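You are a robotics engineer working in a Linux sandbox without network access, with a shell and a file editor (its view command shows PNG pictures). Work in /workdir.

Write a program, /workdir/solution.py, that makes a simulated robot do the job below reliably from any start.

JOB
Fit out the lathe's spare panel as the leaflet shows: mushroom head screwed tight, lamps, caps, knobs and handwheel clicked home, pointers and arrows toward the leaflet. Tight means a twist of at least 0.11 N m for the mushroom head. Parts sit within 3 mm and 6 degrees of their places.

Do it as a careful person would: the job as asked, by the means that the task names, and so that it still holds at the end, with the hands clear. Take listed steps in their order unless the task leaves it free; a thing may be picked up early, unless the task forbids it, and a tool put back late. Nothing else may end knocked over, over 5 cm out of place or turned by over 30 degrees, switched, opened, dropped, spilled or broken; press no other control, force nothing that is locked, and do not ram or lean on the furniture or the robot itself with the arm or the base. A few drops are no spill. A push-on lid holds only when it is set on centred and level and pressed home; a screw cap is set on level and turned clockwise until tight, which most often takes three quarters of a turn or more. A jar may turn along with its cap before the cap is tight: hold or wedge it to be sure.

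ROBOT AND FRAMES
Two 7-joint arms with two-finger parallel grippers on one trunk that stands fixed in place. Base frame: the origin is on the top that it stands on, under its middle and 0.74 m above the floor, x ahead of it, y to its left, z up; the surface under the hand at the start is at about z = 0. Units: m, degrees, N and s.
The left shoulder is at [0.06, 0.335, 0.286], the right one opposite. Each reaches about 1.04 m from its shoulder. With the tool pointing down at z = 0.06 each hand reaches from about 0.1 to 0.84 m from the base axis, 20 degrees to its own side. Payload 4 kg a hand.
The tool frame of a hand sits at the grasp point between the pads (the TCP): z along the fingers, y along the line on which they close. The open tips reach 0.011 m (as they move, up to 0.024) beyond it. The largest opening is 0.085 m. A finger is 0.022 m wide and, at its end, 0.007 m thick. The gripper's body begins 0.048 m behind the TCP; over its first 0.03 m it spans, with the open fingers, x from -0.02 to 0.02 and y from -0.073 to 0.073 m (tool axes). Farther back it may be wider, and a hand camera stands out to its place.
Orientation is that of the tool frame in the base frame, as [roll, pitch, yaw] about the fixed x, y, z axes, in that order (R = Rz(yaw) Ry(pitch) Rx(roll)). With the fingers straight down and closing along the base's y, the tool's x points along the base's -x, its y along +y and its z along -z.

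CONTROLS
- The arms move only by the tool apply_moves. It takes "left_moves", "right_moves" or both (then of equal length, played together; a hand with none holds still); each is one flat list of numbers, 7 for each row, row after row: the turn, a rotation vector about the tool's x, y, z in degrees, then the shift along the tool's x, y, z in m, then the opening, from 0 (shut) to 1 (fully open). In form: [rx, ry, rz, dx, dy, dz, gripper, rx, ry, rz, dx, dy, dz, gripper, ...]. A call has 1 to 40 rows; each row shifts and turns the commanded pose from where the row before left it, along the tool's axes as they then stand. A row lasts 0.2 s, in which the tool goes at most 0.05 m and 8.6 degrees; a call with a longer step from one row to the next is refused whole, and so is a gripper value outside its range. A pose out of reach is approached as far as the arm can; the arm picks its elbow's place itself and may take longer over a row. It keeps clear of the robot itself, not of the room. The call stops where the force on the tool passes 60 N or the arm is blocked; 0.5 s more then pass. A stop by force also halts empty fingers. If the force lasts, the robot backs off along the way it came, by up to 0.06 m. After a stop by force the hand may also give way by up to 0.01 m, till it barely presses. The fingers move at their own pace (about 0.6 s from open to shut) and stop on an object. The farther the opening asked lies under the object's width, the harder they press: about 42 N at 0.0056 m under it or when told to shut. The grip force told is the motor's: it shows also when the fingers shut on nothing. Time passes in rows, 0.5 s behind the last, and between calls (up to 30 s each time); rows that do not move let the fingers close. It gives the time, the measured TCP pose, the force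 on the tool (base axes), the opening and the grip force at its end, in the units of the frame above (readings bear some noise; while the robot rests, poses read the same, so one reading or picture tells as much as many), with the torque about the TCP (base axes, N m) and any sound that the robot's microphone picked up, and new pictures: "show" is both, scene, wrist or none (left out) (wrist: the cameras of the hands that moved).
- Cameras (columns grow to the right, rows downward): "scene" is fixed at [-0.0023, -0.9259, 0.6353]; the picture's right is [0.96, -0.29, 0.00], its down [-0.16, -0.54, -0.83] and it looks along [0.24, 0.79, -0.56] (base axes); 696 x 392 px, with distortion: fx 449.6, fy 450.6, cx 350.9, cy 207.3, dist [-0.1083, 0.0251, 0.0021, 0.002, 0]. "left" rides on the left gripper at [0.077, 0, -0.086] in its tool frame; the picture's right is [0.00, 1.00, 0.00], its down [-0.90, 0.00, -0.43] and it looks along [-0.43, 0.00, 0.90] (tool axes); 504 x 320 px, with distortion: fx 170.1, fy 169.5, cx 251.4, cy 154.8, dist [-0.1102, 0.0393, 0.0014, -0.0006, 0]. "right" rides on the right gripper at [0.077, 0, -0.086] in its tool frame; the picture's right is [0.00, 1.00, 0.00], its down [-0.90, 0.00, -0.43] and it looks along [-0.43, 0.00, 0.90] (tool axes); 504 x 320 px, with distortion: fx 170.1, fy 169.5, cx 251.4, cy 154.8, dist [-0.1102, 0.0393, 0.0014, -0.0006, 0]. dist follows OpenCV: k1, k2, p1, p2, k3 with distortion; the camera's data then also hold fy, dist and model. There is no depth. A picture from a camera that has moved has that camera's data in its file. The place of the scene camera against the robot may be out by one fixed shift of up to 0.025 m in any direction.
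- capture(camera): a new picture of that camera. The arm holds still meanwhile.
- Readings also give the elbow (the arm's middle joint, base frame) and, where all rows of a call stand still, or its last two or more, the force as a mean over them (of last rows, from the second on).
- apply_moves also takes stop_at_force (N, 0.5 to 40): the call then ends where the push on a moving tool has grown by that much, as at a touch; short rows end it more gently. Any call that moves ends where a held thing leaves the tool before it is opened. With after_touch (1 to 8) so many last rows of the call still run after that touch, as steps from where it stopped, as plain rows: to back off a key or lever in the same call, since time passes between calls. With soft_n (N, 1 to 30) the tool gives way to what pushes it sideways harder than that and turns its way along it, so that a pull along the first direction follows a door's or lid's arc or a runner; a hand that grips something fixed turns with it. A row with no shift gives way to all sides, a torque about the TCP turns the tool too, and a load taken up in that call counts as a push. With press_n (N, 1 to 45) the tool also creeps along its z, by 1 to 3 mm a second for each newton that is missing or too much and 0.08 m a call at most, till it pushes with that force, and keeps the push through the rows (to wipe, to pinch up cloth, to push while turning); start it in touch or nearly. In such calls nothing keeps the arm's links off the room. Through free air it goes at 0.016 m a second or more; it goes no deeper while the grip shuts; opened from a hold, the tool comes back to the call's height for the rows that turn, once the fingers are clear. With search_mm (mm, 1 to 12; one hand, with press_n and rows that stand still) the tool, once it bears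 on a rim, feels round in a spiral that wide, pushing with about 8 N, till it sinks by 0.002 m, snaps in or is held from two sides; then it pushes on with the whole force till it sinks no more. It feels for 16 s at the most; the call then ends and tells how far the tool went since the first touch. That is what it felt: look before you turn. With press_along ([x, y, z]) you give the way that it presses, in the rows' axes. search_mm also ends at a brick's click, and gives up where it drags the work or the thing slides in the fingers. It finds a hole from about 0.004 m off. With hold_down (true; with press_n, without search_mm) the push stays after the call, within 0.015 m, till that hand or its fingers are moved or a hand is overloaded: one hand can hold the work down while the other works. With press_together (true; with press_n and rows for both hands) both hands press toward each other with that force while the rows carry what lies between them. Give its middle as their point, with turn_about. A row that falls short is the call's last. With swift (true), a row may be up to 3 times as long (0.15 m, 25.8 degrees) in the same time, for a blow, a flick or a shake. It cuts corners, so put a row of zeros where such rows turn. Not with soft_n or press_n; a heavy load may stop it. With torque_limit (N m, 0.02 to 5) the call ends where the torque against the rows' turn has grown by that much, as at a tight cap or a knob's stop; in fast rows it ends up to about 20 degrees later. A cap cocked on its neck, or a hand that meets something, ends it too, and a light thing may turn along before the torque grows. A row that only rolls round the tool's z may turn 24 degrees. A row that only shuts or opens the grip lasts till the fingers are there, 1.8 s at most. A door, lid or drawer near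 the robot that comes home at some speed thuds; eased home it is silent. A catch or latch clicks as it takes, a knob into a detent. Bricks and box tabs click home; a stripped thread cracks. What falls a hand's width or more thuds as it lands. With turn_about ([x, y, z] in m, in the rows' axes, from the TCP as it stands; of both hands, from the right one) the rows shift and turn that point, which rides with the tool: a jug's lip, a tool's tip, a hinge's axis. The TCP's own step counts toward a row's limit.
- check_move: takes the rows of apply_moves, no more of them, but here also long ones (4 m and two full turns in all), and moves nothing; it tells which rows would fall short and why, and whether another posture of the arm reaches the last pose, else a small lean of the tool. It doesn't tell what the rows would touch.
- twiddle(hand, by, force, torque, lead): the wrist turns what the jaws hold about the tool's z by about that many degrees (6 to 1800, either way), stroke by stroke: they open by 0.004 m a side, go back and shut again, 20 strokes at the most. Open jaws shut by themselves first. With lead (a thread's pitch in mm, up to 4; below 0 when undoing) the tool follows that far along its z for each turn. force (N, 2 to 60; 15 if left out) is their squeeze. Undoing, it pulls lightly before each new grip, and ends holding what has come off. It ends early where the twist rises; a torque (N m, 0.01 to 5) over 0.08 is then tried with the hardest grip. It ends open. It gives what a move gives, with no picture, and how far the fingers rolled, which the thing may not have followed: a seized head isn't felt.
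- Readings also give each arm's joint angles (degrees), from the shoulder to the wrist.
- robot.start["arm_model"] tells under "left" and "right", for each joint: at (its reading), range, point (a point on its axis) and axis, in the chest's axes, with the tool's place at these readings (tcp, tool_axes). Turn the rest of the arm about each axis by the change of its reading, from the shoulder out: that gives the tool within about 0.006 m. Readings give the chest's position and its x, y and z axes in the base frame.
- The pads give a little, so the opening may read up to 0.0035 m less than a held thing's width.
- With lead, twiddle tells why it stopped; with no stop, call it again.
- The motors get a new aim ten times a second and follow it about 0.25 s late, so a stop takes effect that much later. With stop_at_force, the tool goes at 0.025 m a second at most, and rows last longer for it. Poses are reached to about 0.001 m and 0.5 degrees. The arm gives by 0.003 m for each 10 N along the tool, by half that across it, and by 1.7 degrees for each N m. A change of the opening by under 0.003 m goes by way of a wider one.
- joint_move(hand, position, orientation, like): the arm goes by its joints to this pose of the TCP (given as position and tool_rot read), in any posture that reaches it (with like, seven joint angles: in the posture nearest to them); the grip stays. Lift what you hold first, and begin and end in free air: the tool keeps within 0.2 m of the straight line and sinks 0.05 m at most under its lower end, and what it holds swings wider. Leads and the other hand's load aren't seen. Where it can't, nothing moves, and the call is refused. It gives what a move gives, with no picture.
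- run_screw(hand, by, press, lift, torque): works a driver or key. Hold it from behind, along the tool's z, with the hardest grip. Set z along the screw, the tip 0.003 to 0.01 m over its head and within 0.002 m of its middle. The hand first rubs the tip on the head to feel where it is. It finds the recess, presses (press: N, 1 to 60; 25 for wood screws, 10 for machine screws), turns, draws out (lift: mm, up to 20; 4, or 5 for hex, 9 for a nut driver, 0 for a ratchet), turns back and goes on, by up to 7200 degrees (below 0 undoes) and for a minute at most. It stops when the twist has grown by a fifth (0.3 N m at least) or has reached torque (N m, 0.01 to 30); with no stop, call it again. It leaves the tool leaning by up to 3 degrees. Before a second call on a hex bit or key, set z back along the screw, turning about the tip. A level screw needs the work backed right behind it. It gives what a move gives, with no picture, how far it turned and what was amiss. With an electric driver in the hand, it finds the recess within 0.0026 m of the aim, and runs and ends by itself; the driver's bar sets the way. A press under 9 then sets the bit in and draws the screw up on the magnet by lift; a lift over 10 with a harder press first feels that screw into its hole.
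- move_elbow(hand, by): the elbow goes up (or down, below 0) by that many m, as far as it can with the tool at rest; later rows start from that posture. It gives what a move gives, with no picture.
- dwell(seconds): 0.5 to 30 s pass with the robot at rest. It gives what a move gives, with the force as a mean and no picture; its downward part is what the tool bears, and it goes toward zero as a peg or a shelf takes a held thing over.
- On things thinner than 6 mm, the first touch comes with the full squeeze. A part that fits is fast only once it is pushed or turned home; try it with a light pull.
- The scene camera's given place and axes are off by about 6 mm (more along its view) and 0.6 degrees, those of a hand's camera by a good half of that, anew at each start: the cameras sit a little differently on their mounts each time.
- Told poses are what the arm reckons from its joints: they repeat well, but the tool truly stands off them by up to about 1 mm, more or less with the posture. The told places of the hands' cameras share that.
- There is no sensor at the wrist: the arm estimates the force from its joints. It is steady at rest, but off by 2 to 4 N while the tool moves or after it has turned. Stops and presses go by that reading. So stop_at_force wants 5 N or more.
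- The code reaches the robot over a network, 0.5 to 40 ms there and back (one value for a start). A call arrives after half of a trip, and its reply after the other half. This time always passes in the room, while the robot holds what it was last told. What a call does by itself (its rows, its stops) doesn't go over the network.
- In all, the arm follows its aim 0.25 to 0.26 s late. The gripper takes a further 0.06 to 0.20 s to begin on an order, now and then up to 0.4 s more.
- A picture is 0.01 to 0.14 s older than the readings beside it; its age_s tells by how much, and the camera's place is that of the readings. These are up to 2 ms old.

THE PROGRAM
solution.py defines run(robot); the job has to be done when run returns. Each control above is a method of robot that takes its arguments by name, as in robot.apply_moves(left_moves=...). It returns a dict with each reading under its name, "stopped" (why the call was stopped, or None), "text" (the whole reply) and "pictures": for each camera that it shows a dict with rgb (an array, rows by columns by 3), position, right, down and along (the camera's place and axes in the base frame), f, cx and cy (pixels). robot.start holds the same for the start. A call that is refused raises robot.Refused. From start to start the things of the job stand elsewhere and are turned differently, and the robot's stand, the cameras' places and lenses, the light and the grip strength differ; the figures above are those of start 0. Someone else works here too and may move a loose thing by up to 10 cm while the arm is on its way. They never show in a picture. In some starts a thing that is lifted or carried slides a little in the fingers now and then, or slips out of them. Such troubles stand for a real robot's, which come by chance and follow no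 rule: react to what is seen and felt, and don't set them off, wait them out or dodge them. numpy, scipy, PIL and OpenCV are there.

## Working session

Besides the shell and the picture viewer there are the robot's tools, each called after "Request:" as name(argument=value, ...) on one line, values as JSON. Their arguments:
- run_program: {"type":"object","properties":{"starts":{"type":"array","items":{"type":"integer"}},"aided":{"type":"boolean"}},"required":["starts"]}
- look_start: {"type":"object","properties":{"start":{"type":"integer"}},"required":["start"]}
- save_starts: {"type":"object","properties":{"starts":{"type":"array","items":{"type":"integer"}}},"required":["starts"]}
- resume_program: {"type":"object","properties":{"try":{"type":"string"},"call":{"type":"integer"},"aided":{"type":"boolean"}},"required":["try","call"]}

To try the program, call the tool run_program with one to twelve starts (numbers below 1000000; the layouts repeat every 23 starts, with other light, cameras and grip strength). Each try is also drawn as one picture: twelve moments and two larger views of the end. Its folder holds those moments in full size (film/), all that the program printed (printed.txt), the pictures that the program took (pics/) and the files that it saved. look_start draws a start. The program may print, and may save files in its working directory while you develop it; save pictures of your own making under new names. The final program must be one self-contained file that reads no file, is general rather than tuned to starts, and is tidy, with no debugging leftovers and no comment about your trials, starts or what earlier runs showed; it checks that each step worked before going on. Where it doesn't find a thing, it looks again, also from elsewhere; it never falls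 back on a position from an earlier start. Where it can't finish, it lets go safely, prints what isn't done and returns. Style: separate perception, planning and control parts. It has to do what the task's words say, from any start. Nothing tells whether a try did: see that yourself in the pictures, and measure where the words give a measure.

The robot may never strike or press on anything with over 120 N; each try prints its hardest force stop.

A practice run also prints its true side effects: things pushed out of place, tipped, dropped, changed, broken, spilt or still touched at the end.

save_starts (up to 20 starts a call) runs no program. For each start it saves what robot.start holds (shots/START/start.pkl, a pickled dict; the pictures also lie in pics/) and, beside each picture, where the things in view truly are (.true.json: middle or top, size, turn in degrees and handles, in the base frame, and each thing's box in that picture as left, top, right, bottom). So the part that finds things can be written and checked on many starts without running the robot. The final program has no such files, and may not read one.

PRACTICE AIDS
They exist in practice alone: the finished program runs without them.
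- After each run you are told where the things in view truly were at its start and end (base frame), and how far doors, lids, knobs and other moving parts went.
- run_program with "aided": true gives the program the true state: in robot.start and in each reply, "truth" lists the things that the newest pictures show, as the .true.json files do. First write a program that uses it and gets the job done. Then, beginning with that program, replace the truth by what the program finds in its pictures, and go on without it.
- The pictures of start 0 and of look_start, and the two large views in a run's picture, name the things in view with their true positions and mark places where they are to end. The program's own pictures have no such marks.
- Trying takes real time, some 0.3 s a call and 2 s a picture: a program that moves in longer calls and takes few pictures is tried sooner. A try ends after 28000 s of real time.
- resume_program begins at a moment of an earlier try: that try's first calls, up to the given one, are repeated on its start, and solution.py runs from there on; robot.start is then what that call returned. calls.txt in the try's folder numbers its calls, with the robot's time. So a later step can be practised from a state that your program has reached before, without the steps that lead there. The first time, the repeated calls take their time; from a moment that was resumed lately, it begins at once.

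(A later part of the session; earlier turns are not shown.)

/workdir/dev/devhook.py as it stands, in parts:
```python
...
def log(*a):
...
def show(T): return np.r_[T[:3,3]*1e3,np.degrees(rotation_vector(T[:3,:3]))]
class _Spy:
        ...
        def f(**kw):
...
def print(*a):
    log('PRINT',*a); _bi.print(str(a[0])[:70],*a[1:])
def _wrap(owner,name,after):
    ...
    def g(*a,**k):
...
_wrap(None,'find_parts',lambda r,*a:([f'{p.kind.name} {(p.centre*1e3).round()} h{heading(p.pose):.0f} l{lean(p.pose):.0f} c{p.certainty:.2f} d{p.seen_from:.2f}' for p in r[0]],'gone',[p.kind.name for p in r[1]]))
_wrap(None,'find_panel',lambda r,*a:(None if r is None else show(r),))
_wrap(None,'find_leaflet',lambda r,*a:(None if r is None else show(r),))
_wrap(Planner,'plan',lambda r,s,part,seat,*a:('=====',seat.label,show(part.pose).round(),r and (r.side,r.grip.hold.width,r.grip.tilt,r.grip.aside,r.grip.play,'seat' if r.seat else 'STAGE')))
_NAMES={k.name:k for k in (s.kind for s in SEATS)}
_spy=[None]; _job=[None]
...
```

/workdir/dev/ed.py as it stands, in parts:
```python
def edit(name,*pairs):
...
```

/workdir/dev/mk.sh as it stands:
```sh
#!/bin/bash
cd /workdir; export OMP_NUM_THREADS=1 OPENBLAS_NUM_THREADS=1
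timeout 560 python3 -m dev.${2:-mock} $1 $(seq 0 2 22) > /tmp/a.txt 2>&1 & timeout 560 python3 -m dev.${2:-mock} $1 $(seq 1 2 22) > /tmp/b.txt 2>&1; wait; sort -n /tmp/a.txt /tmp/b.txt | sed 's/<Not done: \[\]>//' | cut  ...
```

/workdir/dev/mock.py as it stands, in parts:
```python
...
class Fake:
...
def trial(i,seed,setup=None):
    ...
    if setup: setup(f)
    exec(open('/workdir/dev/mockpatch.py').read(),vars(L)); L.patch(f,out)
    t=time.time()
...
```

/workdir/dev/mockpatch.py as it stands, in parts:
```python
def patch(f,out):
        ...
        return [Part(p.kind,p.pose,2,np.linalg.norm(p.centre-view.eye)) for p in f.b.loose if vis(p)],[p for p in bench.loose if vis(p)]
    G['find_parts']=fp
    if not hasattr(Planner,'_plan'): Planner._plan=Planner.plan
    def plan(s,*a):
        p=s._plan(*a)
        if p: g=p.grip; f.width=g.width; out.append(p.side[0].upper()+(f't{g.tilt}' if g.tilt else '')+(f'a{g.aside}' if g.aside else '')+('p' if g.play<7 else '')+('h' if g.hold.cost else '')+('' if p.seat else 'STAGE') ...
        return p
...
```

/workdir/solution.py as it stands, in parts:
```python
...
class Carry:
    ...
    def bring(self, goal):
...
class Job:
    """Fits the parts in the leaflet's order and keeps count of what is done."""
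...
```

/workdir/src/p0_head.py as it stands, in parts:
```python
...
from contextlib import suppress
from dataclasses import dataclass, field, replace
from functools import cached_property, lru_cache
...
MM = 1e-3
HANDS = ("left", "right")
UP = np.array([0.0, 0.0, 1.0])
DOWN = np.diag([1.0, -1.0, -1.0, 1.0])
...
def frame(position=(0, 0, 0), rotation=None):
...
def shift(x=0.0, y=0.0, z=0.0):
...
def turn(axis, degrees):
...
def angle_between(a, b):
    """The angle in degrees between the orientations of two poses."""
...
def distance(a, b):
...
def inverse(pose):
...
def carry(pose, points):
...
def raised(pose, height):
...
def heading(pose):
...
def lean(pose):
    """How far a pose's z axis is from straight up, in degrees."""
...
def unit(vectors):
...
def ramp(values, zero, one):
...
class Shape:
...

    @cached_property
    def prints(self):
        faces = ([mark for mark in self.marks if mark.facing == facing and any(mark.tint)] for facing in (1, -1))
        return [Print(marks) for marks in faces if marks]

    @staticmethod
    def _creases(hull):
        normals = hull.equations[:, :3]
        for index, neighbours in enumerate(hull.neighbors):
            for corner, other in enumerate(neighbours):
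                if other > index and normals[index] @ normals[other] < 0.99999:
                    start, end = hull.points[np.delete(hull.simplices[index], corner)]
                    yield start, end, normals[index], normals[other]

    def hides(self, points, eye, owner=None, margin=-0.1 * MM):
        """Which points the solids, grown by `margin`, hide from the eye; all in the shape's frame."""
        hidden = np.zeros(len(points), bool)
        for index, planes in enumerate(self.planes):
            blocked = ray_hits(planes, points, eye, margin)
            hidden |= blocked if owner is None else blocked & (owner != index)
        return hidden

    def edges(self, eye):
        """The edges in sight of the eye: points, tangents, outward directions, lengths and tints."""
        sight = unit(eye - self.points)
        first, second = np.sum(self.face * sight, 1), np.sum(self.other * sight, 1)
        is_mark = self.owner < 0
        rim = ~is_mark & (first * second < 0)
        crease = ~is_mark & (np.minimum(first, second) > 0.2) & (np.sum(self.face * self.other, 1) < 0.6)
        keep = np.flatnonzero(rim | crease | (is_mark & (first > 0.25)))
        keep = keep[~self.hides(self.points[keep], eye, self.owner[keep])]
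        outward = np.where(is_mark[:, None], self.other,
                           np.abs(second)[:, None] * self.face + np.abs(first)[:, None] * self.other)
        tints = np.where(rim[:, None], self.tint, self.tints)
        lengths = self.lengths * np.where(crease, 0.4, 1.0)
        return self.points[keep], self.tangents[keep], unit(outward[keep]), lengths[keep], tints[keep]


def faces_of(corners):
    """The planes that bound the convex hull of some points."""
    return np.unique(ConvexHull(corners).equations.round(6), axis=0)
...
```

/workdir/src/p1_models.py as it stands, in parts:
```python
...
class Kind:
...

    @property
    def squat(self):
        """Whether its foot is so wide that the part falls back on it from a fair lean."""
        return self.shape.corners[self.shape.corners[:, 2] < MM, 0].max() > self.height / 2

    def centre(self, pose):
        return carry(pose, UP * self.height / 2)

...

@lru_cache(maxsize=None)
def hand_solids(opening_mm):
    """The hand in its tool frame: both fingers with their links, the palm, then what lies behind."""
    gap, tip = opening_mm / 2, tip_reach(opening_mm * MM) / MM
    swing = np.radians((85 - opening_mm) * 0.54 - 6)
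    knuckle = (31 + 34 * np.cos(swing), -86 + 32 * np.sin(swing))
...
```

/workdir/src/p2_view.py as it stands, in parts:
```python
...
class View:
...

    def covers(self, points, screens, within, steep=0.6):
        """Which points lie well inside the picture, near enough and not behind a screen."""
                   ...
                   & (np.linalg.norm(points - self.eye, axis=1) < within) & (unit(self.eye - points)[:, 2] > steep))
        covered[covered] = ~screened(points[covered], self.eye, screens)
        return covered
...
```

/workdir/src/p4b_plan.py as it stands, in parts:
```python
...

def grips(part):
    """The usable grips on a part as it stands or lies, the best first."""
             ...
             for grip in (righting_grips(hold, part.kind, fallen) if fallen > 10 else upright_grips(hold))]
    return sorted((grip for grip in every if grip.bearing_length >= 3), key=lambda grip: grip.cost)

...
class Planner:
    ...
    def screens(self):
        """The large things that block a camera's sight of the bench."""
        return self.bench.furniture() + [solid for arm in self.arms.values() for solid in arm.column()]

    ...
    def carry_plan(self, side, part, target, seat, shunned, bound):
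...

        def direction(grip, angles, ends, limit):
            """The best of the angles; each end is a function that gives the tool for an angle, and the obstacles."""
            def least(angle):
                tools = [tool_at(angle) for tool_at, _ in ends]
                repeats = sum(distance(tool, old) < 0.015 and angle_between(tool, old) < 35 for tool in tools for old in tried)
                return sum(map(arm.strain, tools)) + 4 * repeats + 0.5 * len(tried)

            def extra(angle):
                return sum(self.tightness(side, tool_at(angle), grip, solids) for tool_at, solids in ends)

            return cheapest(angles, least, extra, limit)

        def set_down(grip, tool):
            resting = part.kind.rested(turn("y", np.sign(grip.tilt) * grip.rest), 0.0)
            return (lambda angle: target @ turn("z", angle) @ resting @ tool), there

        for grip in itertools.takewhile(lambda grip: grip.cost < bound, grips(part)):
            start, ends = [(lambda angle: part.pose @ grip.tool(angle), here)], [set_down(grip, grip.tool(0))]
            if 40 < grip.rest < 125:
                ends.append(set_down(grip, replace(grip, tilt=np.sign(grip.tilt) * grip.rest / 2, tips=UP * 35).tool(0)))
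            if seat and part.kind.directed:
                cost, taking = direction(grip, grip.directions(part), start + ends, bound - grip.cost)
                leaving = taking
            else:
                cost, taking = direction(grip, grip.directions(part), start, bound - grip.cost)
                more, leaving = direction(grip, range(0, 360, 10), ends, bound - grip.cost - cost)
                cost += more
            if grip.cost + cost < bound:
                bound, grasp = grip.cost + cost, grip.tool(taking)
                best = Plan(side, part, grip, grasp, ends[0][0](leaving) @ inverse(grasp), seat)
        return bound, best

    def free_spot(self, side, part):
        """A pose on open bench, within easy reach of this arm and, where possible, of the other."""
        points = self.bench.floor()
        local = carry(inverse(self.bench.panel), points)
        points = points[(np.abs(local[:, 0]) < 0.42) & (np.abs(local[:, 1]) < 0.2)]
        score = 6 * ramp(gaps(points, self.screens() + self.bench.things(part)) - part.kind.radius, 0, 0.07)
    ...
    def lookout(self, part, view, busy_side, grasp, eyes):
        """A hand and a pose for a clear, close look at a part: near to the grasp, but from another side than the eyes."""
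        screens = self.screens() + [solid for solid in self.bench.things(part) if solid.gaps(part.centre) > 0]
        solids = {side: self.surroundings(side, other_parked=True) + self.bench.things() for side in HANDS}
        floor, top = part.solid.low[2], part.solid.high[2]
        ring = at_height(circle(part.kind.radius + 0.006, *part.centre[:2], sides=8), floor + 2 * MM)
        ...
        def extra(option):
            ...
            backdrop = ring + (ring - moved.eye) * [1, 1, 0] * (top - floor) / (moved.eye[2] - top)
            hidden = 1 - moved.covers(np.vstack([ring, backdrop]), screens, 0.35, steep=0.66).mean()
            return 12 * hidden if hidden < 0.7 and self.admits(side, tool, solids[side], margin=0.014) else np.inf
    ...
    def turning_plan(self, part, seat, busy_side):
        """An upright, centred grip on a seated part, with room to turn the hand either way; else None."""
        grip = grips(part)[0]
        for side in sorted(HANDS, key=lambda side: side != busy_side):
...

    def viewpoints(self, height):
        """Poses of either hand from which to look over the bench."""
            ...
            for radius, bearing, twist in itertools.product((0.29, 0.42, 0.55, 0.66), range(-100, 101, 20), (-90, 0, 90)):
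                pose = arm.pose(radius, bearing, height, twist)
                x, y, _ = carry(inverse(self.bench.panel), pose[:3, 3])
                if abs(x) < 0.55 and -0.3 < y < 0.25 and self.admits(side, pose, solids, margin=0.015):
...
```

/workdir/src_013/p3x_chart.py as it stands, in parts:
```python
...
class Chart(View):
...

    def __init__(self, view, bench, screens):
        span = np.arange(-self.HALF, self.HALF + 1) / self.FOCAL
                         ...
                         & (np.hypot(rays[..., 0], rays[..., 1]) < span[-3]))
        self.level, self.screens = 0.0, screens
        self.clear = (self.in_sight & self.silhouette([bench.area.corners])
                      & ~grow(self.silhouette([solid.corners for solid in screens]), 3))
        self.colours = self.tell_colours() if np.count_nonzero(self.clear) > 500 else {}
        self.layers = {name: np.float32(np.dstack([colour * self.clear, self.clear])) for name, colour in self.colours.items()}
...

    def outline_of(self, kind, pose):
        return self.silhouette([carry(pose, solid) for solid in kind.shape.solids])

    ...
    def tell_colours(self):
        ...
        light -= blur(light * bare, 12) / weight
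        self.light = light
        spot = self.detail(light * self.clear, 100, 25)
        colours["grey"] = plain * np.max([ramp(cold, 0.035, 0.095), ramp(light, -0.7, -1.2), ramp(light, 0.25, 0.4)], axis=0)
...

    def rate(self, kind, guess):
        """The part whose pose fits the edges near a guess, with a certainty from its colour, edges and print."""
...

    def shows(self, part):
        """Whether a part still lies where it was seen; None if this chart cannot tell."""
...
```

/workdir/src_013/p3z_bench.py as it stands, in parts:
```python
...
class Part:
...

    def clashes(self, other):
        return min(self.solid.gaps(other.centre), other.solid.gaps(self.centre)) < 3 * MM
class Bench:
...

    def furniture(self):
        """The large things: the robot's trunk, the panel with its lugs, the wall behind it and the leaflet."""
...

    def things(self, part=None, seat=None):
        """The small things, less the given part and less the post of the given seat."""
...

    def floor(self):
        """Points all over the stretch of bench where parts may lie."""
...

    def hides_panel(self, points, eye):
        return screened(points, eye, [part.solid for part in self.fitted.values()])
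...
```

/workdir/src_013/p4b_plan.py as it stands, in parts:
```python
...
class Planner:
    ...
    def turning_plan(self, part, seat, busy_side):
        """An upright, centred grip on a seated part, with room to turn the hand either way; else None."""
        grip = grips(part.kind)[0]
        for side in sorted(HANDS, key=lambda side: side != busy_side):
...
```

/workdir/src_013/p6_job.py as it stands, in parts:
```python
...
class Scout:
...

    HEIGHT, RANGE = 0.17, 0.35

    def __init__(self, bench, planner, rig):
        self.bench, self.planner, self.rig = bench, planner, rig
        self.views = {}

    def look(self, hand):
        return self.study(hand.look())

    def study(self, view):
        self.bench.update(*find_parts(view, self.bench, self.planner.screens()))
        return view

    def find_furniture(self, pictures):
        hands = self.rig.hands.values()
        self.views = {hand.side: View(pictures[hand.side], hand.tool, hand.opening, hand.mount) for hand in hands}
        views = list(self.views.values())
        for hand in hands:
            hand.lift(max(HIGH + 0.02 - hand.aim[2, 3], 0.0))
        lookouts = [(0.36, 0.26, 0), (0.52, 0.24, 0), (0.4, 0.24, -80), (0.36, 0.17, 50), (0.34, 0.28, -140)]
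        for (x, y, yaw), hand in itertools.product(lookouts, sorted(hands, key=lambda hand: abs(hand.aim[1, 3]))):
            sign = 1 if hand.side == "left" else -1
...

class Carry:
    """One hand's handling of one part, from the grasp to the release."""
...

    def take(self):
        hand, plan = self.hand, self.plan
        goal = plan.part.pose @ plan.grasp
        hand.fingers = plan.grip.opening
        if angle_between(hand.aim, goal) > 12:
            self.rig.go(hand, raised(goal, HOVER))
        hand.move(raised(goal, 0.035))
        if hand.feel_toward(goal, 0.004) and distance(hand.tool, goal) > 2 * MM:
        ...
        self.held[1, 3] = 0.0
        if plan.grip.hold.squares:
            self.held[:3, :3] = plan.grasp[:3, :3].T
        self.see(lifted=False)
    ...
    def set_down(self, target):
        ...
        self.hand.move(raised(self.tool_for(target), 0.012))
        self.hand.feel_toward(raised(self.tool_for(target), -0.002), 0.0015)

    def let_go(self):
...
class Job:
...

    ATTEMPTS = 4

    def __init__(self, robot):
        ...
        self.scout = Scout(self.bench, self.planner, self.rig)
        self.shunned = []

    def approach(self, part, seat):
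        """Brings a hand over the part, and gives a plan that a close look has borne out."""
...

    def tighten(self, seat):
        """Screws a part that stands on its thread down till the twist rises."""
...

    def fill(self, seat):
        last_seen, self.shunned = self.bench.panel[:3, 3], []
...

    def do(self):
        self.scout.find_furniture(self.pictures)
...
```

```bash
cd /workdir && python3 - <<'EOF'
from dev.ed import edit
edit('p0',('from dataclasses import dataclass, field, replace','from dataclasses import dataclass, field'))
edit('p4b',
('        def direction(grip, angles, ends, limit):','    def free_spot','''        def direction(grip, angles, ends, limit):
            """The best angle for all ends; at each, the tool's pose is a pose, that turn, and another pose."""
            def least(angle):
                tools = [first @ turn("z", angle) @ second for first, second, _ in ends]
                repeats = sum(distance(tool, old) < 0.015 and angle_between(tool, old) < 35 for tool in tools for old in tried)
                return sum(map(arm.strain, tools)) + 4 * repeats + 0.5 * len(tried)

            def extra(angle):
                return sum(self.tightness(side, first @ turn("z", angle) @ second, grip, solids) for first, second, solids in ends)

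            return cheapest(angles, least, extra, limit)

        for grip in itertools.takewhile(lambda grip: grip.cost < bound, grips(part.kind, round(lean(part.pose)))):
            resting = part.kind.rested(turn("y", np.sign(grip.tilt) * grip.rest), 0.0)
            sequel = [other for other in grips(part.kind, grip.rest) if grip.rest > 40 and other.tilt * grip.tilt > 0][:1]
            start = [(part.pose, grip.tool(0), here)]
            finish = [(target, resting @ each.tool(0), there) for each in [grip] + sequel]
            if seat and part.kind.directed:
                cost, taking = direction(grip, grip.directions(part), start + finish, bound - grip.cost)
                leaving = taking
            else:
                cost, taking = direction(grip, grip.directions(part), start, bound - grip.cost)
                more, leaving = direction(grip, range(0, 360, 10), finish, bound - grip.cost - cost)
                cost += more
            if grip.cost + cost < bound:
                bound = grip.cost + cost
                best = Plan(side, part, grip, grip.tool(taking), target @ turn("z", leaving) @ resting @ turn("z", -taking), seat)
        return bound, best

'''),
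('def grips(part):','    return sorted((grip','''@lru_cache(maxsize=None)
def grips(kind, fallen=0):
    """The usable grips on a part that leans by `fallen` degrees, the best first."""
    every = [grip for hold in kind.holds for grip in (righting_grips(hold, kind, fallen) if fallen > 10 else upright_grips(hold))]
'''),
('grip = grips(part)[0]','grip = grips(part.kind)[0]'),
('''        """The large things that block a camera's sight of the bench."""
        return self.bench.furniture() + [''','''        """The fixed things that block a camera's sight."""
        return self.bench.furniture() + self.bench.fixtures() + ['''),
('''        screens = self.screens() + [solid for solid in self.bench.things(part) if solid.gaps(part.centre) > 0]
''','''        screens = self.screens() + [other.solid for other in self.bench.loose if not other.clashes(part)]
'''),
('floor, top = part.solid.low[2], part.solid.high[2]','floor, top = part.level, 2 * part.centre[2] - part.level'),
)
edit('p3z',
('''    @property
    def solid(self):''','''    @property
    def level(self):
        """The height of what it lies on: the bench or the panel."""
        return PANEL_TOP if self.centre[2] > PANEL_TOP else 0.0

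    @property
    def solid(self):'''),
('''    @property
    def area(self):''','    def furniture','''    def area(self, level):
        """Where parts may lie: the panel's top, or the stretch of bench round the panel."""
        x, y = np.multiply(PANEL_SIZE[:2], MM / 2) - 2 * MM if level else (0.58, 0.35)
        return block(raised(self.panel, level - PANEL_TOP), (-x, -y, 0), (x, y, 0))

'''),
('    def things(self','''    def fixtures(self):
        return [part.solid for part in self.fitted.values()] + self.posts()

    def things(self'''),
('    def floor(self):','    def hides_panel','''    def spots(self):
        """Points all over the bench and the panel where parts may lie."""
        points = carry(self.panel, grid(np.arange(-0.56, 0.57, 0.02), np.arange(-0.32, 0.33, 0.02), 0.008 - PANEL_TOP))
        points[self.panel_box.gaps(points) < 0] += UP * PANEL_TOP
        return points[gaps(points, self.furniture()) > 0.005]

'''))
edit('p4b',('''        points = self.bench.floor()
''','''        points = self.bench.spots()
'''),('& (np.abs(local[:, 1]) < 0.2)]','& (np.abs(local[:, 1]) < 0.2) & (local[:, 2] < 0)]'))
edit('p3x',
('def __init__(self, view, bench, screens):','def __init__(self, view, bench, screens, level=0.0):'),
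('        self.level, self.screens = 0.0, screens','        self.colours =','''        self.level, self.screens = level, [solid for solid in screens if solid.high[2] > level + MM]
        self.clear = (self.in_sight & self.silhouette([bench.area(level).corners])
                      & ~grow(self.silhouette([solid.corners for solid in self.screens]), 3))
'''),
('        self.light = light\n',''),
('    def rate(self, kind, guess):','    def shows','''    def guesses(self, kind, seed, rest):
        """The poses in which a part of the kind, turned to rest on one of its sides, may lie at a seed."""
        settled = []
        for yaw in range(0, 360 if kind.directed or 1 < lean(rest) < 179 else 1, 12):
            pose = kind.rested(turn("z", yaw) @ rest, self.level)
            centre = kind.centre(pose)
            settled.append(self.settle(kind, frame(self.point(seed, centre[2]) - centre) @ pose))
        least = max(max(score for score, _ in settled) - 0.12, 0.2 if kind is LAMP else 0.45)
        scores, poses = zip(*(self.scan(kind, pose) if score > least else (0.0, None) for score, pose in settled))
        return [poses[index] for (index,) in peaks_of(np.array(scores), 3, 0.85 * max(scores))[:3]]

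'''),
('    def shows(self, part):',None,'''    def lacks(self, part):
        """Whether the chart shows that a part no longer lies where it was seen."""
        (contrast,), (seen,) = self.patch(part.kind, part.pose)
        near = np.linalg.norm(part.centre - self.eye) < (0.25 if part.kind is LAMP else 0.35)
        return part.level == self.level and near and seen > 0.6 and contrast < (0.15 if part.kind is LAMP else 0.4)


def rate(charts, kind, guess):
    """The part whose pose fits the edges near a guess, with a certainty from its colour, edges and print."""
    middle = frame(kind.centre(guess))
    tipped = 1 < lean(guess) < 179

    def place(values):
        swung = middle @ nudge(np.r_[values[:2], 0, 0, 0, values[2]]) @ inverse(middle) @ guess
        return kind.rested(swung, charts[0].level)

    spreads = [2 * MM, 2 * MM, 0.15 if kind.directed or tipped else 1e-6]
    pose, share, _ = fit_pose(charts, kind.shape, place, spreads, (2 + 60 * kind.radius, 2, 1.5))
    contrasts, seen = np.hstack([chart.patch(kind, pose) for chart in charts])
    marks = [chart.print_score(kind, pose) for chart in charts]
    contrast, mark = np.average([contrasts, marks], axis=1, weights=seen + 0.01)
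    evidence = max(contrast + share + 0.7 * mark, 1.9 * min(contrast, 0.8) + 0.1 * share if kind is LAMP else 0)
    far = min(np.linalg.norm(kind.centre(pose) - chart.eye) for chart in charts)
    doubt = 0.3 * (1 - seen.max()) + 0.4 * ramp(far, 0.28, 0.36) + 0.12 * (lean(guess) > 1)
    part = Part(kind, pose, evidence * ramp(seen.max(), 0.0, 0.75) - doubt, far)
    part.info = (contrast, share, mark, seen.max())
    return part


def charts_of(views, levels, bench, screens):
    charts = [Chart(view, bench, screens, level) for view in views for level in levels]
    return [chart for chart in charts if chart.colours]


def find_parts(view, bench, screens, sought=None):
    """The parts that a view shows anew or from nearer than before, and the known parts that it shows to be gone.

    A part of the kind that is sought may also have fallen over, or onto the panel.
    """
    chosen, gone = [], []
    for chart in charts_of([view], (0.0, PANEL_TOP) if sought else (0.0,), bench, screens):
        gone += filter(chart.lacks, bench.loose)
        settled = [part for part in bench.loose if part not in gone
                   and part.seen_from < np.linalg.norm(part.centre - view.eye) + 0.02 and part.certainty > SURE]
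        found = []
        for kinds, fallen in (([sought] if chart.level else KINDS, False), ([sought] if sought else [], True)):
            taken = grow(chart.outline_of(settled + [part for part in found if part.certainty > SURE + 0.2]), 3)
            found += [rate([chart], kind, guess) for kind in kinds for seed in chart.seeds(kind, taken)
                      for rest in (kind.tumbles if fallen else [np.eye(4)]) for guess in chart.guesses(kind, seed, rest)]
        taken = chart.outline_of(settled)
        for part in sorted(found, key=lambda part: (part.kind is LAMP) - part.certainty):
            outline = chart.outline_of([part])
            if part.certainty > LIKELY and grow(taken, 2)[outline].mean() < 0.4:
                chosen.append(part)
                taken |= outline
    return chosen, gone


def identify(views, suspect, bench, screens):
    """The part, in whatever pose, that best explains what the views show in a suspect's place; None if none does."""
    charts = charts_of(views, [suspect.level], bench, screens)
    options = [(kind, np.eye(4)) for kind in KINDS if kind.colour == suspect.kind.colour]
    options += [(suspect.kind, rest) for rest in suspect.kind.tumbles]
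    found = [rate(charts, kind, guess) for chart in charts for kind, rest in options
             for guess in chart.guesses(kind, chart.project(suspect.centre), rest)]
    return max((part for part in found if part.certainty > LIKELY), key=lambda part: part.certainty, default=None)
'''),
('''    def outline_of(self, kind, pose):
        return self.silhouette([carry(pose, solid) for solid in kind.shape.solids])''','''    def outline_of(self, parts):
        return self.silhouette([carry(part.pose, solid) for part in parts for solid in part.kind.shape.solids])'''))
edit('p6',
('    HEIGHT, RANGE = 0.17, 0.35','    def find_furniture','''    def __init__(self, bench, planner, rig):
        self.bench, self.planner, self.rig = bench, planner, rig
        self.views = {}
        self.mislaid = {}          # for each kind that was moved or lost: where it was last seen

    def look(self, hand, sought=None):
        return self.study(hand.look(), sought)

    def study(self, view, sought=None):
        self.bench.update(*find_parts(view, self.bench, self.planner.screens(), sought))
        return view

    def look_from(self, side, pose, sought=None):
        hand = self.ready(side)
        hand.fingers = MAX_OPENING
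        self.rig.reach(hand, pose)
        return self.look(hand, sought)

'''),
('    @cached_property\n    def outlooks','class Carry','''    @cached_property
    def outlooks(self):
        """Spots where parts may lie, and viewpoints, each with its chance of showing a part at each spot."""
        points, screens = self.bench.spots(), self.planner.screens()
        views = [(side, self.views[side].moved(pose)) for side, pose in self.planner.viewpoints()]
        return points, [(side, view.tool, 0.9 * view.covers(points, screens)
                         * ramp(np.linalg.norm(points - view.eye, axis=1), 0.38, 0.28)) for side, view in views]

    def survey(self, centre, spread, sought=None):
        """Looks over the bench from around `centre` outward; yields after each look."""
        points, outlooks = self.outlooks
        outlooks = list(outlooks)
        offsets = (points - centre) @ self.bench.panel[:3, :2] / spread
        weights = 0.004 + np.exp(-0.5 * np.sum(offsets ** 2, 1))

        def worth(outlook):
            side, pose, chances = outlook
            return weights @ chances / (1 + 0.5 * distance(self.rig.hands[side].aim, pose) + 0.4 * (side != self.rig.busy))

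        for _ in range(min(len(outlooks), 40 if sought else 24)):
            outlooks.sort(key=worth)
            side, pose, chances = outlooks.pop()
            with suppress(Setback):
                self.look_from(side, pose, sought)
                weights *= 1 - chances
            yield True

    def take_stock(self):
        def missing(kind):
            return sum(seat.kind is kind for seat in SEATS) > sum(part.certainty > SURE for part in self.bench.lying_about(kind))

        looks = self.survey(self.bench.panel[:3, 3], (0.35, 0.2))
        while any(map(missing, KINDS)) and next(looks, False):
            pass

    def examine(self, suspect, seat, shunned):
        """Looks closely at what seems to be a part, from several sides if in doubt; gives what it is, or None."""
        plan = self.planner.plan(suspect, seat, self.rig.busy, shunned)
        side, grasp = (plan.side, suspect.pose @ plan.grasp) if plan else (self.rig.busy, DOWN)
        trusted = suspect.certainty > SURE and suspect.kind not in self.mislaid
        views, eyes, part = [], [], None
        suspect.seen_from = np.inf
        while len(eyes) < 4 and not (part and part.certainty > SURE and len(views) > 2 - trusted):
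            lookout = self.planner.lookout(suspect, self.views[side], side, grasp, eyes)
            if lookout is None:
                break
            eyes.append((lookout[1] @ CAMERA_IN_TOOL)[:3, 3])
            with suppress(Setback):
                views.append(self.look_from(*lookout))
                there = [other for other in self.bench.loose if other.clashes(suspect)]
                if not there:
                    self.study(views[-1], suspect.kind)
                    return None
                if trusted and there[0] is not suspect and there[0].resembles(suspect):
                    return there[0]
                if len(views) > 1:
                    part = identify(views, suspect, self.bench, self.planner.screens())
        self.bench.update([part] if part else [], [suspect])
        return part

    def find(self, seat, shunned):
        """A loose part for a seat that a close look has borne out; None if none is to be found."""
        kind, dismissed, looks = seat.kind, [], None
        while len(dismissed) < 16:
            suspects = [part for part in self.bench.lying_about(kind) if sum(map(part.clashes, dismissed)) <= (part.certainty > SURE)]
            if suspects:
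                part = self.examine(suspects[0], seat, shunned)
                if part and part.kind is kind:
                    return part
                dismissed.append(suspects[0])
                if suspects[0].certainty > SURE:
                    self.mislaid[kind], looks = suspects[0].centre, None
            else:
                spread = 0.08 if kind in self.mislaid else 0.3
                looks = looks or self.survey(self.mislaid.get(kind, self.bench.panel[:3, 3]), spread, kind)
                if not next(looks, False):
                    break
        return None


'''),
('''        hand.fingers = plan.grip.opening
        if angle_between(hand.aim, goal) > 12:
            self.rig.go(hand, raised(goal, HOVER))
''','''        hand.set_fingers(plan.grip.opening)
        self.rig.reach(hand, raised(goal, HOVER))
'''),
('        if plan.grip.hold.squares:\n','        if plan.grip.hold.squares or lean(plan.part.pose) > 10:\n'),
('''        self.hand.feel_toward(raised(self.tool_for(target), -0.002), 0.0015)
''','''        self.hand.feel_toward(raised(self.tool_for(target), -0.001), 0.0015)
        self.hand.play([self.hand.tool] * 2)
'''),
('    ATTEMPTS = 4','    ATTEMPTS = 8'),
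('        self.shunned = []\n\n    def approach','    def tighten','\n'),
('    def fill(self, seat):','    def do(self):','''    def carry_out(self, plan, shunned):
        """Takes a part and seats it or sets it down; whatever happens, the hand ends empty."""
        self.scout.ready(plan.side)
        handling, kind = Carry(self.bench, self.rig, plan), plan.part.kind
        shunned.append((plan.side, plan.part.pose @ plan.grasp))
        handling.come_near()
        self.bench.loose.remove(plan.part)
        try:
            handling.take()
            shunned.pop()
            if plan.seat:
                handling.install()
                self.bench.fitted[plan.seat] = Part(kind, plan.seat.pose(self.bench.panel))
            else:
                handling.set_down(plan.target)
        except Setback as setback:
            print(setback)
            if handling.hand.holding:
                handling.set_down(plan.part.pose)
        handling.let_go()
        if plan.seat not in self.bench.fitted:
            self.scout.mislaid[kind] = handling.pose[:3, 3]
        self.scout.look(handling.hand, None if plan.seat in self.bench.fitted else kind)

    def fill(self, seat):
        shunned = []
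        for _ in range(self.ATTEMPTS):
            try:
                part = self.scout.find(seat, shunned)
                if part is None:
                    return
                plan = self.planner.plan(part, seat, self.rig.busy, shunned)
                if plan is None:
                    self.scout.mislaid[seat.kind] = part.centre
                    raise Setback(f"no hand can get at the {part.kind.name}")
                self.carry_out(plan, shunned)
            except Setback as setback:
                print(setback)
            if seat in self.bench.fitted:
                if seat.fixing == "screw":
                    self.tighten(seat)
                return

'''),
('    def take(self):','        hand.move(raised(goal, 0.035))','''    def come_near(self):
        self.hand.set_fingers(self.plan.grip.opening)
        self.rig.reach(self.hand, raised(self.plan.part.pose @ self.plan.grasp, HOVER))

    def take(self):
        hand, plan = self.hand, self.plan
        goal = plan.part.pose @ plan.grasp
'''))
edit('p3z',('    def clashes(self, other):','''    def resembles(self, other):
        return self.kind is other.kind and distance(self.pose, other.pose) < 5 * MM and angle_between(self.pose, other.pose) < 12

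    def clashes(self, other):'''))
edit('p2',('    def covers(self','        covered[covered]','''    def covers(self, points, screens):
        """Which points lie well inside the picture, steeply enough below the camera and not behind a screen."""
        covered = ((sample(self.well_inside, self.project(points)) > 0) & (self.depth(points) > 0.03)
                   & (unit(self.eye - points)[:, 2] > 0.63))
'''))
edit('p4b',('screens, 0.35, steep=0.66)','screens)'),('def viewpoints(self, height):','def viewpoints(self):'),('pose = arm.pose(radius, bearing, height, twist)\n                x, y','pose = arm.pose(radius, bearing, 0.15, twist)\n                x, y'))
edit('devhook',("_wrap(None,'find_panel'","_wrap(None,'identify',lambda p,*a:(p and f'{p.kind.name} {(p.centre*1e3).round(1)} h{heading(p.pose):.0f} l{lean(p.pose):.0f} c{p.certainty:.2f} {np.round(p.info,2)}',))\n_wrap(None,'find_panel'"),("r.grip.tilt,r.grip.aside,r.grip.play,","r.grip.tilt,round(r.grip.tips[0]),r.grip.play,r.grip.rest,"))
edit('mockpatch',("(f'a{g.aside}' if g.aside else '')","(f'a{g.tips[0]:.0f}' if g.tips[0] else '')+(f'r{g.rest}' if g.rest else '')"),
("        if p: g=p.grip;","        if p and sys._getframe(1).f_code.co_name=='fill': g=p.grip;"),
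("    G['find_parts']=fp\n","    G['find_parts']=fp; G['identify']=lambda v,s,*a:next((Part(p.kind,p.pose,2,.2) for p in f.b.loose if p.clashes(s)),None)\n"))
EOF
cat > dev/mock2.py <<'EOF'
from dev.mock import *
def setup(f):
    rng=np.random.default_rng(int(sys.argv[1]))
    for p in f.b.loose:
        if p.kind is LAMP or (os.environ.get('ALL') and p.kind in (GREEN_CAP,JOG_CAP,MUSHROOM)):
            for _ in range(100):
                q=p.kind.rested(frame(p.pose[:3,3]+np.r_[rng.uniform(-.07,.07,2),0])@turn('z',rng.uniform(0,360))@turn('x',49 if p.kind is MUSHROOM else 90),0)
                if gaps(p.kind.centre(q),f.pl.screens()+f.b.things(p))>p.kind.radius+.012: break
            p.pose=q
for i in sys.argv[2:]: trial(int(i),0,setup)
EOF
dev/mk.sh 1 mock2
```

```text
0 0 51s n245 R Rt-10 R <no hand can get at the pilot lamp> Rt61.0a-1STAGE <no hand can get at the pilot lamp> L <no hand can get at the pilot lamp> <no hand can get at the pilot lamp> <no hand can get at the pilot lamp> <no hand can get at the pilot lamp> <no hand can get at the pilot lamp> <no hand can get at the pilot lamp> <n
1 0 26s n286 Rt-10 R L Rt-45.0a4STAGE Lt37.0a-5STAGE L L L L R L L R Lt20 
2 0 182s n283 R Rt-20a-4 R Rt61.0a-1STAGE Lt45.0a-4STAGE L L L L L Rt-30 R Lt-20h <no clear way for the left hand> Rt-42a-4h <no clear way for the right hand> Rt-42a-4h Rt-30 
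3 0 110s n304 R R L <no hand can get at the pilot lamp> Lt90.0a4r90STAGE <no hand can get at the pilot lamp> Lt45.0a-4STAGE L <no hand can get at the pilot lamp> <no hand can get at the pilot lamp> <no hand can get at the pilot lamp> <no hand can get at the pilot lamp> <no hand can get at the pilot lamp> <no hand can get at the 
4 0 38s n288 Rt-10 Lt10 R Rt98.0a2r90STAGE Rt53.0a-3STAGE Rt45.0a-4STAGE R R R R R L R Rt-42a-4h Rt-10 
5 0 65s n261 L R Rt10 <no hand can get at the pilot lamp> Rt-45.0a4STAGE <no hand can get at the pilot lamp> R <no hand can get at the pilot lamp> <no hand can get at the pilot lamp> <no hand can get at the pilot lamp> <no hand can get at the pilot lamp> <no hand can get at the pilot lamp> <no hand can get at the pilot lamp> <no
6 0 68s n369 R L L Rt74.0a1r90STAGE Rt-45.0a4STAGE Rt74.0a1r90STAGE R Rt74.0a1r90STAGE Rt74.0a1r90STAGE Rt74.0a1r90STAGE Rt74.0a1r90STAGE Rt74.0a1r90STAGE Rt74.0a1r90STAGE Rt74.0a1r90STAGE Rt74.0a1r90STAGE L R Lt-10 R L Lt10 <Not done: ['HOLD lamp', 'HOLD cap']>
7 0 28s n290 R Rt-10 L Lt-53.0a3STAGE Lt45.0a-4STAGE L L R R L Rt-10 L Rt-20h Rt-30 
8 0 57s n246 L L L Rt-53.0a3STAGE <no hand can get at the pilot lamp> R <no hand can get at the pilot lamp> <no hand can get at the pilot lamp> <no hand can get at the pilot lamp> <no hand can get at the pilot lamp> <no hand can get at the pilot lamp> <no hand can get at the pilot lamp> <no hand can get at the pilot lamp> <no ha
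9 0 25s n275 L R Rt-10 Lt37.0a-5STAGE Lt45.0a-4STAGE L L Ra4 R Lt-10a4 L Lt10 L L 
10 0 44s n269 R R L Lt45.0a-4STAGE L Lt90.0a4r90STAGE Lt45.0a-4STAGE L L L L L Lt-20h L Lt10 
11 0 22s n283 L L L Lt45.0a-4STAGE Lt37.0a-5STAGE L L L R L L L R Lt10 
12 0 30s n285 L Lt-10 Rt-20 Lt-45.0a4STAGE Rt-53.0a3pSTAGE R R R R L R R L L 
13 0 61s n365 R L Lt-10 Lt90.0a4r90STAGE Rt45.0a-4STAGE Lt45.0a-4STAGE <LIMIT [-16.  51. -35. 123. -95.  17. 169.]> L Lt45.0a-4STAGE <LIMIT [-16.  51. -35. 123. -95.  17. 169.]> Lt45.0a-4STAGE L L R Rt-10 Ra7STAGE L Rt-20 Rt-42a-4h Rt-10 
14 0 53s n322 R Lt10 <no clear way for the left hand> Lt10 <no clear way for the left hand> Lt10 L Rt90.0a4r90STAGE Rt61.0a-1STAGE Rt45.0a-4STAGE R R R L Rt-10 Lt10 R Rt-30 Rt-42a-4 
15 0 21s n292 L L R Lt37.0a-5STAGE Lt90.0a4r90STAGE L Lt45.0a-4STAGE L R R L L L Lt10 R 
16 0 21s n341 Rt20a4 R Rt30 Lt90.0a4r90STAGE Lt45.0a-4STAGE Lt45.0a-4STAGE L L Lt10 L L L L L L 
17 0 29s n289 R Lt-10 Rt-10 Lt45.0a-4STAGE Rt-53.0a3pSTAGE L L L R L La4 R Lt10 R 
19 0 67s n254 R Rt-10 R Rt45.0a-4STAGE <no hand can get at the pilot lamp> R <no hand can get at the pilot lamp> <no hand can get at the pilot lamp> <no hand can get at the pilot lamp> <no hand can get at the pilot lamp> <no hand can get at the pilot lamp> <no hand can get at the pilot lamp> <no hand can get at the pilot lamp> <
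21 0 21s n297 R Rt-30a-7 R Lt90.0a4r90STAGE Lt45.0a-4STAGE L Lt45.0a-4STAGE L L L L Lt-10 R R Rt-10 
```

```bash
cd /workdir && cat > dev/t15.py <<'EOF'
import sys; sys.argv=['','1']
from dev.mock2 import *
for i in (0,3,5,6,8,19,18):
    f=Fake(i,0); setup(f)
    for s in SEATS[:3]:
        f.b.fitted[s]=Part(s.kind,s.pose(f.b.panel)); f.b.loose.remove(f.b.lying_about(s.kind)[0])
    for p in f.b.lying_about(LAMP):
        t=time.time(); pl=f.pl.plan(p,SEATS[3],'left',[]); l=inverse(f.b.panel)@p.pose
        if not pl or pl.grip.rest: print(i,(p.centre*1e3).round(),'local',(carry(inverse(f.b.panel),p.centre)*1e3).round(),'axis',round(np.degrees(np.arctan2(l[1,2],l[0,2]))),'gaps',round(1e3*gaps(p.centre,f.pl.screens())),round(1e3*gaps(p.centre,f.b.things(p))),pl and (pl.side,pl.grip.tilt,show(pl.target).round()),round(time.time()-t))
EOF
timeout 500 python3 -m dev.t15
```

```text
0 [ 191. -138.    6.] local [ -62. -104.  -39.] axis 109 gaps 20 38 None 2
3 [441. 199.   6.] local [-199.  146.  -39.] axis 152 gaps 42 123 ('left', 90.0, array([395., 220.,   6.,  45.,  98.,  98.])) 1
3 [254. 170.   6.] local [-170.  -41.  -39.] axis -162 gaps 22 62 None 5
5 [ 93. -23.   6.] local [  23. -202.  -39.] axis -166 gaps 46 84 None 1
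6 [126.  81.   6.] local [-181. -169.  -39.] axis -166 gaps 91 105 ('right', 74.0, array([135.,  -0.,   6.,  21., 116., 116.])) 3
8 [89. 33.  6.] local [ -33. -206.  -39.] axis -166 gaps 45 60 None 1
19 [115.  -5.   6.] local [-195. -180.  -39.] axis -166 gaps 65 109 None 1
18 [492. 271.   6.] local [-271.  297.  -39.] axis 152 gaps 59 217 ('left', 82.0, array([ 275., -240.,    6.,   59.,  -84.,  -84.])) 2
```

```bash
cd /workdir && python3 - <<'EOF'
from dev.ed import edit
edit('p4b',
('    def free_spot','    def lookout','''    def free_spots(self, side, part):
        """Three poses on open bench, well apart, within easy reach of this arm and, where possible, of the other."""
        points = self.bench.spots()
        x, y, z = carry(inverse(self.bench.panel), points).T
        points = points[(np.abs(x) < 0.42) & (np.abs(y) < 0.2) & (z < 0)]
        score = (6 * ramp(gaps(points, self.screens() + self.bench.things(part)) - part.kind.radius, 0, 0.08)
                 + 3 * ramp(gaps(points + 0.1 * UP, self.screens()), 0.08, 0.2) - np.linalg.norm(points - part.centre, axis=1))
        for name, arm in self.arms.items():
            score += (8 if name == side else 1) * ramp(np.abs(np.linalg.norm(points - arm.base, axis=1) - 0.48), 0.26, 0.14)
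        for _ in range(3):
            best = points[np.argmax(score)]
            score -= 20 * (np.linalg.norm(points - best, axis=1) < 0.1)
            yield frame(best * [1, 1, 0])

    def plan(self, part, seat, busy_side, shunned):
        """The best plan to seat a part, else one to set it down where it is easier to take, else None."""
        sides = sorted(HANDS, key=lambda side: side != busy_side)
        options = [(side, seat.pose(self.bench.panel), seat, 0) for side in sides if lean(part.pose) < 10]
        options += [(side, spot, None, 8 + 2 * rank) for side in sides for rank, spot in enumerate(self.free_spots(side, part))]
        best, bound = None, 45.0
        for side, target, goal_seat, surcharge in options:
            surcharge += side != busy_side
            cost, plan = self.carry_plan(side, part, target, goal_seat, shunned, bound - surcharge)
            if plan:
                best, bound = plan, cost + surcharge
        return best

'''))
EOF
timeout 500 python3 -m dev.t15
```

```text
0 [ 191. -138.    6.] local [ -62. -104.  -39.] axis 109 gaps 20 38 None 4
3 [441. 199.   6.] local [-199.  146.  -39.] axis 152 gaps 42 123 ('left', 90.0, array([395., 400.,   6.,  64.,  77.,  77.])) 1
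3 [254. 170.   6.] local [-170.  -41.  -39.] axis -162 gaps 22 62 ('right', 82.0, array([ 415., -360.,    6.,   69.,   69.,   69.])) 2
5 [ 93. -23.   6.] local [  23. -202.  -39.] axis -166 gaps 46 84 None 3
6 [126.  81.   6.] local [-181. -169.  -39.] axis -166 gaps 91 105 ('right', 90.0, array([ 455., -500.,    6.,   88.,   24.,   24.])) 1
8 [89. 33.  6.] local [ -33. -206.  -39.] axis -166 gaps 45 60 None 3
19 [115.  -5.   6.] local [-195. -180.  -39.] axis -166 gaps 65 109 None 3
18 [492. 271.   6.] local [-271.  297.  -39.] axis 152 gaps 59 217 ('left', 82.0, array([375., 420.,   6.,  45.,  98.,  98.])) 1
```

```bash
cd /workdir && python3 - <<'EOF'
from dev.ed import edit
edit('p0',('from dataclasses import dataclass, field','from dataclasses import dataclass, field, replace'))
edit('p4b',
('@dataclass(frozen=True)\nclass Grip:','@dataclass(frozen=True, eq=False)\nclass Grip:'),
('''    rest: float = 0.0        # the lean with which the part is set down
''','''    rest: float = 0.0        # the lean with which a fallen part is set down
    sense: int = 1           # the sense of that lean about the part's y axis
    basis: np.ndarray = field(default_factory=frame)    # the frame on the part in which tilt and tips are given
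'''),
("    tips: tuple              # the middle of the finger tips in the part's frame","    tips: tuple              # the middle of the finger tips"),
('tips = frame(np.multiply(self.tips, MM))','tips = self.basis @ frame(np.multiply(self.tips, MM))'),
('+ 180 * (self.tilt > 0)','+ 180 * (self.sense > 0)'),
('def righting_grips','    for (rest, effort)','''def righting_grips(hold, kind, fallen):
    """Grips to stand a part up from a lean of `fallen` degrees, or to turn it as far as its side."""
    rests = {0: 0.0} | ({90: 6.0} if fallen > 125 else {}) | ({30: 3.0} if kind.squat and fallen > 60 else {})
'''),
('effort + abs(skew) / 8, rest)\n','''effort + abs(skew) / 8, rest, sense)


def shifting_grips(hold, kind, fallen):
    """Grips to move a fallen part as it lies: across its axis or, if it is on its side, by its ends."""
    resting = kind.rested(turn("y", fallen), 0.0)
    for heading_on_bench in range(0, 360, 90 if abs(fallen - 90) < 5 else 180):
        width, level = (kind.height / MM,) * 2 if heading_on_bench % 180 else (hold.width, hold.bottom + hold.top)
        x, y, z = carry(resting, UP * level / 2 * MM)
        basis = inverse(resting) @ shift(x, y) @ turn("z", heading_on_bench)
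        for grip in upright_grips(replace(hold, width=width, bottom=max(2, z / MM - 8), top=z / MM + 2)):
            yield replace(grip, effort=grip.effort + 10 + heading_on_bench % 180 / 20, rest=fallen, basis=basis)
'''),
('    every = [grip for hold in kind.holds for grip in (righting','    return sorted((grip','''    every = []
    for hold in kind.holds:
        every += [*righting_grips(hold, kind, fallen), *shifting_grips(hold, kind, fallen)] if fallen > 10 else upright_grips(hold)
'''),
('np.sign(grip.tilt) * grip.rest','grip.sense * grip.rest'),
('other.tilt * grip.tilt > 0','other.sense == grip.sense'))
edit('p6',('''        self.held[1, 3] = 0.0
        if plan.grip.hold.squares or lean(plan.part.pose) > 10:
            self.held[:3, :3] = plan.grasp[:3, :3].T
''','''        self.held[1, 3] = inverse(plan.grasp)[1, 3]
        if plan.grip.hold.squares or lean(plan.part.pose) > 10:
            self.held[:3, :3] = plan.grasp[:3, :3].T
'''))
EOF
sed -i 's/pl.grip.tilt,/pl.grip.tilt,pl.grip.hold.width,/' dev/t15.py; timeout 500 python3 -m dev.t15
```

```text
0 [ 191. -138.    6.] local [ -62. -104.  -39.] axis 109 gaps 20 38 ('left', 10, 12, array([355., 120.,   6.,  74.,  62.,  62.])) 5
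3 [441. 199.   6.] local [-199.  146.  -39.] axis 152 gaps 42 123 ('left', 0, 12, array([395., 400.,   6.,  64.,  77.,  77.])) 1
3 [254. 170.   6.] local [-170.  -41.  -39.] axis -162 gaps 22 62 ('right', 0, 12, array([ 415., -360.,    6.,   69.,   69.,   69.])) 9
5 [ 93. -23.   6.] local [  23. -202.  -39.] axis -166 gaps 46 84 ('left', 10, np.float64(22.0), array([395., 400.,   6.,  78.,  54.,  54.])) 10
6 [126.  81.   6.] local [-181. -169.  -39.] axis -166 gaps 91 105 ('right', 0, 12, array([ 455., -500.,    6.,   88.,   24.,   24.])) 2
8 [89. 33.  6.] local [ -33. -206.  -39.] axis -166 gaps 45 60 ('left', 10, np.float64(22.0), array([415., 400.,   6.,  78.,  54.,  54.])) 7
19 [115.  -5.   6.] local [-195. -180.  -39.] axis -166 gaps 65 109 ('left', 10, np.float64(22.0), array([335., 140.,   6.,  88.,  24.,  24.])) 6
18 [492. 271.   6.] local [-271.  297.  -39.] axis 152 gaps 59 217 ('left', -10, 12, array([375., 420.,   6.,  45.,  98.,  98.])) 2
```

```bash
cd /workdir && cat > dev/trouble.py <<'EOF'

# ---- practice: put each part down badly first, then let the job recover it ----
_fill=Job.fill; _grips=grips
def _fill2(self,seat):
    global grips
    rng=np.random.default_rng([int(1e4*abs(_spy[0].start['left_position'][2])),SEATS.index(seat)])
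    mode=rng.choice(MODES)
    if mode=='side' and seat.fixing=='lay': mode='none'
    log('TROUBLE',seat.label,mode)
    try:
        if mode!='none':
            part=self.scout.find(seat,[])
            if mode=='side':
                G=[replace(g,rest=90) for g in _grips(part.kind,90) if g.rest==0]
                grips=lambda k,f=0:G if f==0 else _grips(k,f)
                opts=[self.planner.carry_plan(s,part,next(self.planner.free_spots(s,part)),None,[],30) for s in HANDS]
                grips=_grips
                plan=min(opts,key=lambda o:o[0])[1]
                if plan: self.carry_out(plan,[]); log('LAID',show(plan.target),plan.target[:3,2])
            else:
                plan=self.planner.plan(part,seat,self.rig.busy,[]); self.scout.ready(plan.side)
                h=Carry(self.bench,self.rig,plan); h.come_near(); self.bench.loose.remove(part); h.take()
                to=h.tool_for(plan.target); d=(h.hand.aim-to)[:3,3]*[1,1,0]
                if mode=='panel': h.bring(raised(frame(unit(d)*rng.choice([0,.02,.035,.05])+np.r_[rng.uniform(-.004,.004,2),0])@to,HOVER))
                h.let_go(); self.scout.mislaid[part.kind]=h.pose[:3,3]; self.scout.look(h.hand,part.kind)
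                log('DROPPED',[(t['name'],t['centre'],t['tilt']) for t in _spy[0].truth if t['name'] in part.kind.name],h.pose[:3,3])
    except Setback as e: log('trouble failed',e)
    _fill(self,seat)
Job.fill=_fill2
EOF
(cat src/p*.py dev/devhook.py dev/trouble.py; echo "MODES=['side']") > solution.py; sed -i 's/_bi.print(str(a\[0\])\[:70\],\*a\[1:\])/str(a[0]).startswith("Not") and _bi.print(*a)/' dev/devhook.py; (cat src/p*.py dev/devhook.py dev/trouble.py; echo "MODES=['side']") > solution.py
```

```text
(no output)
```

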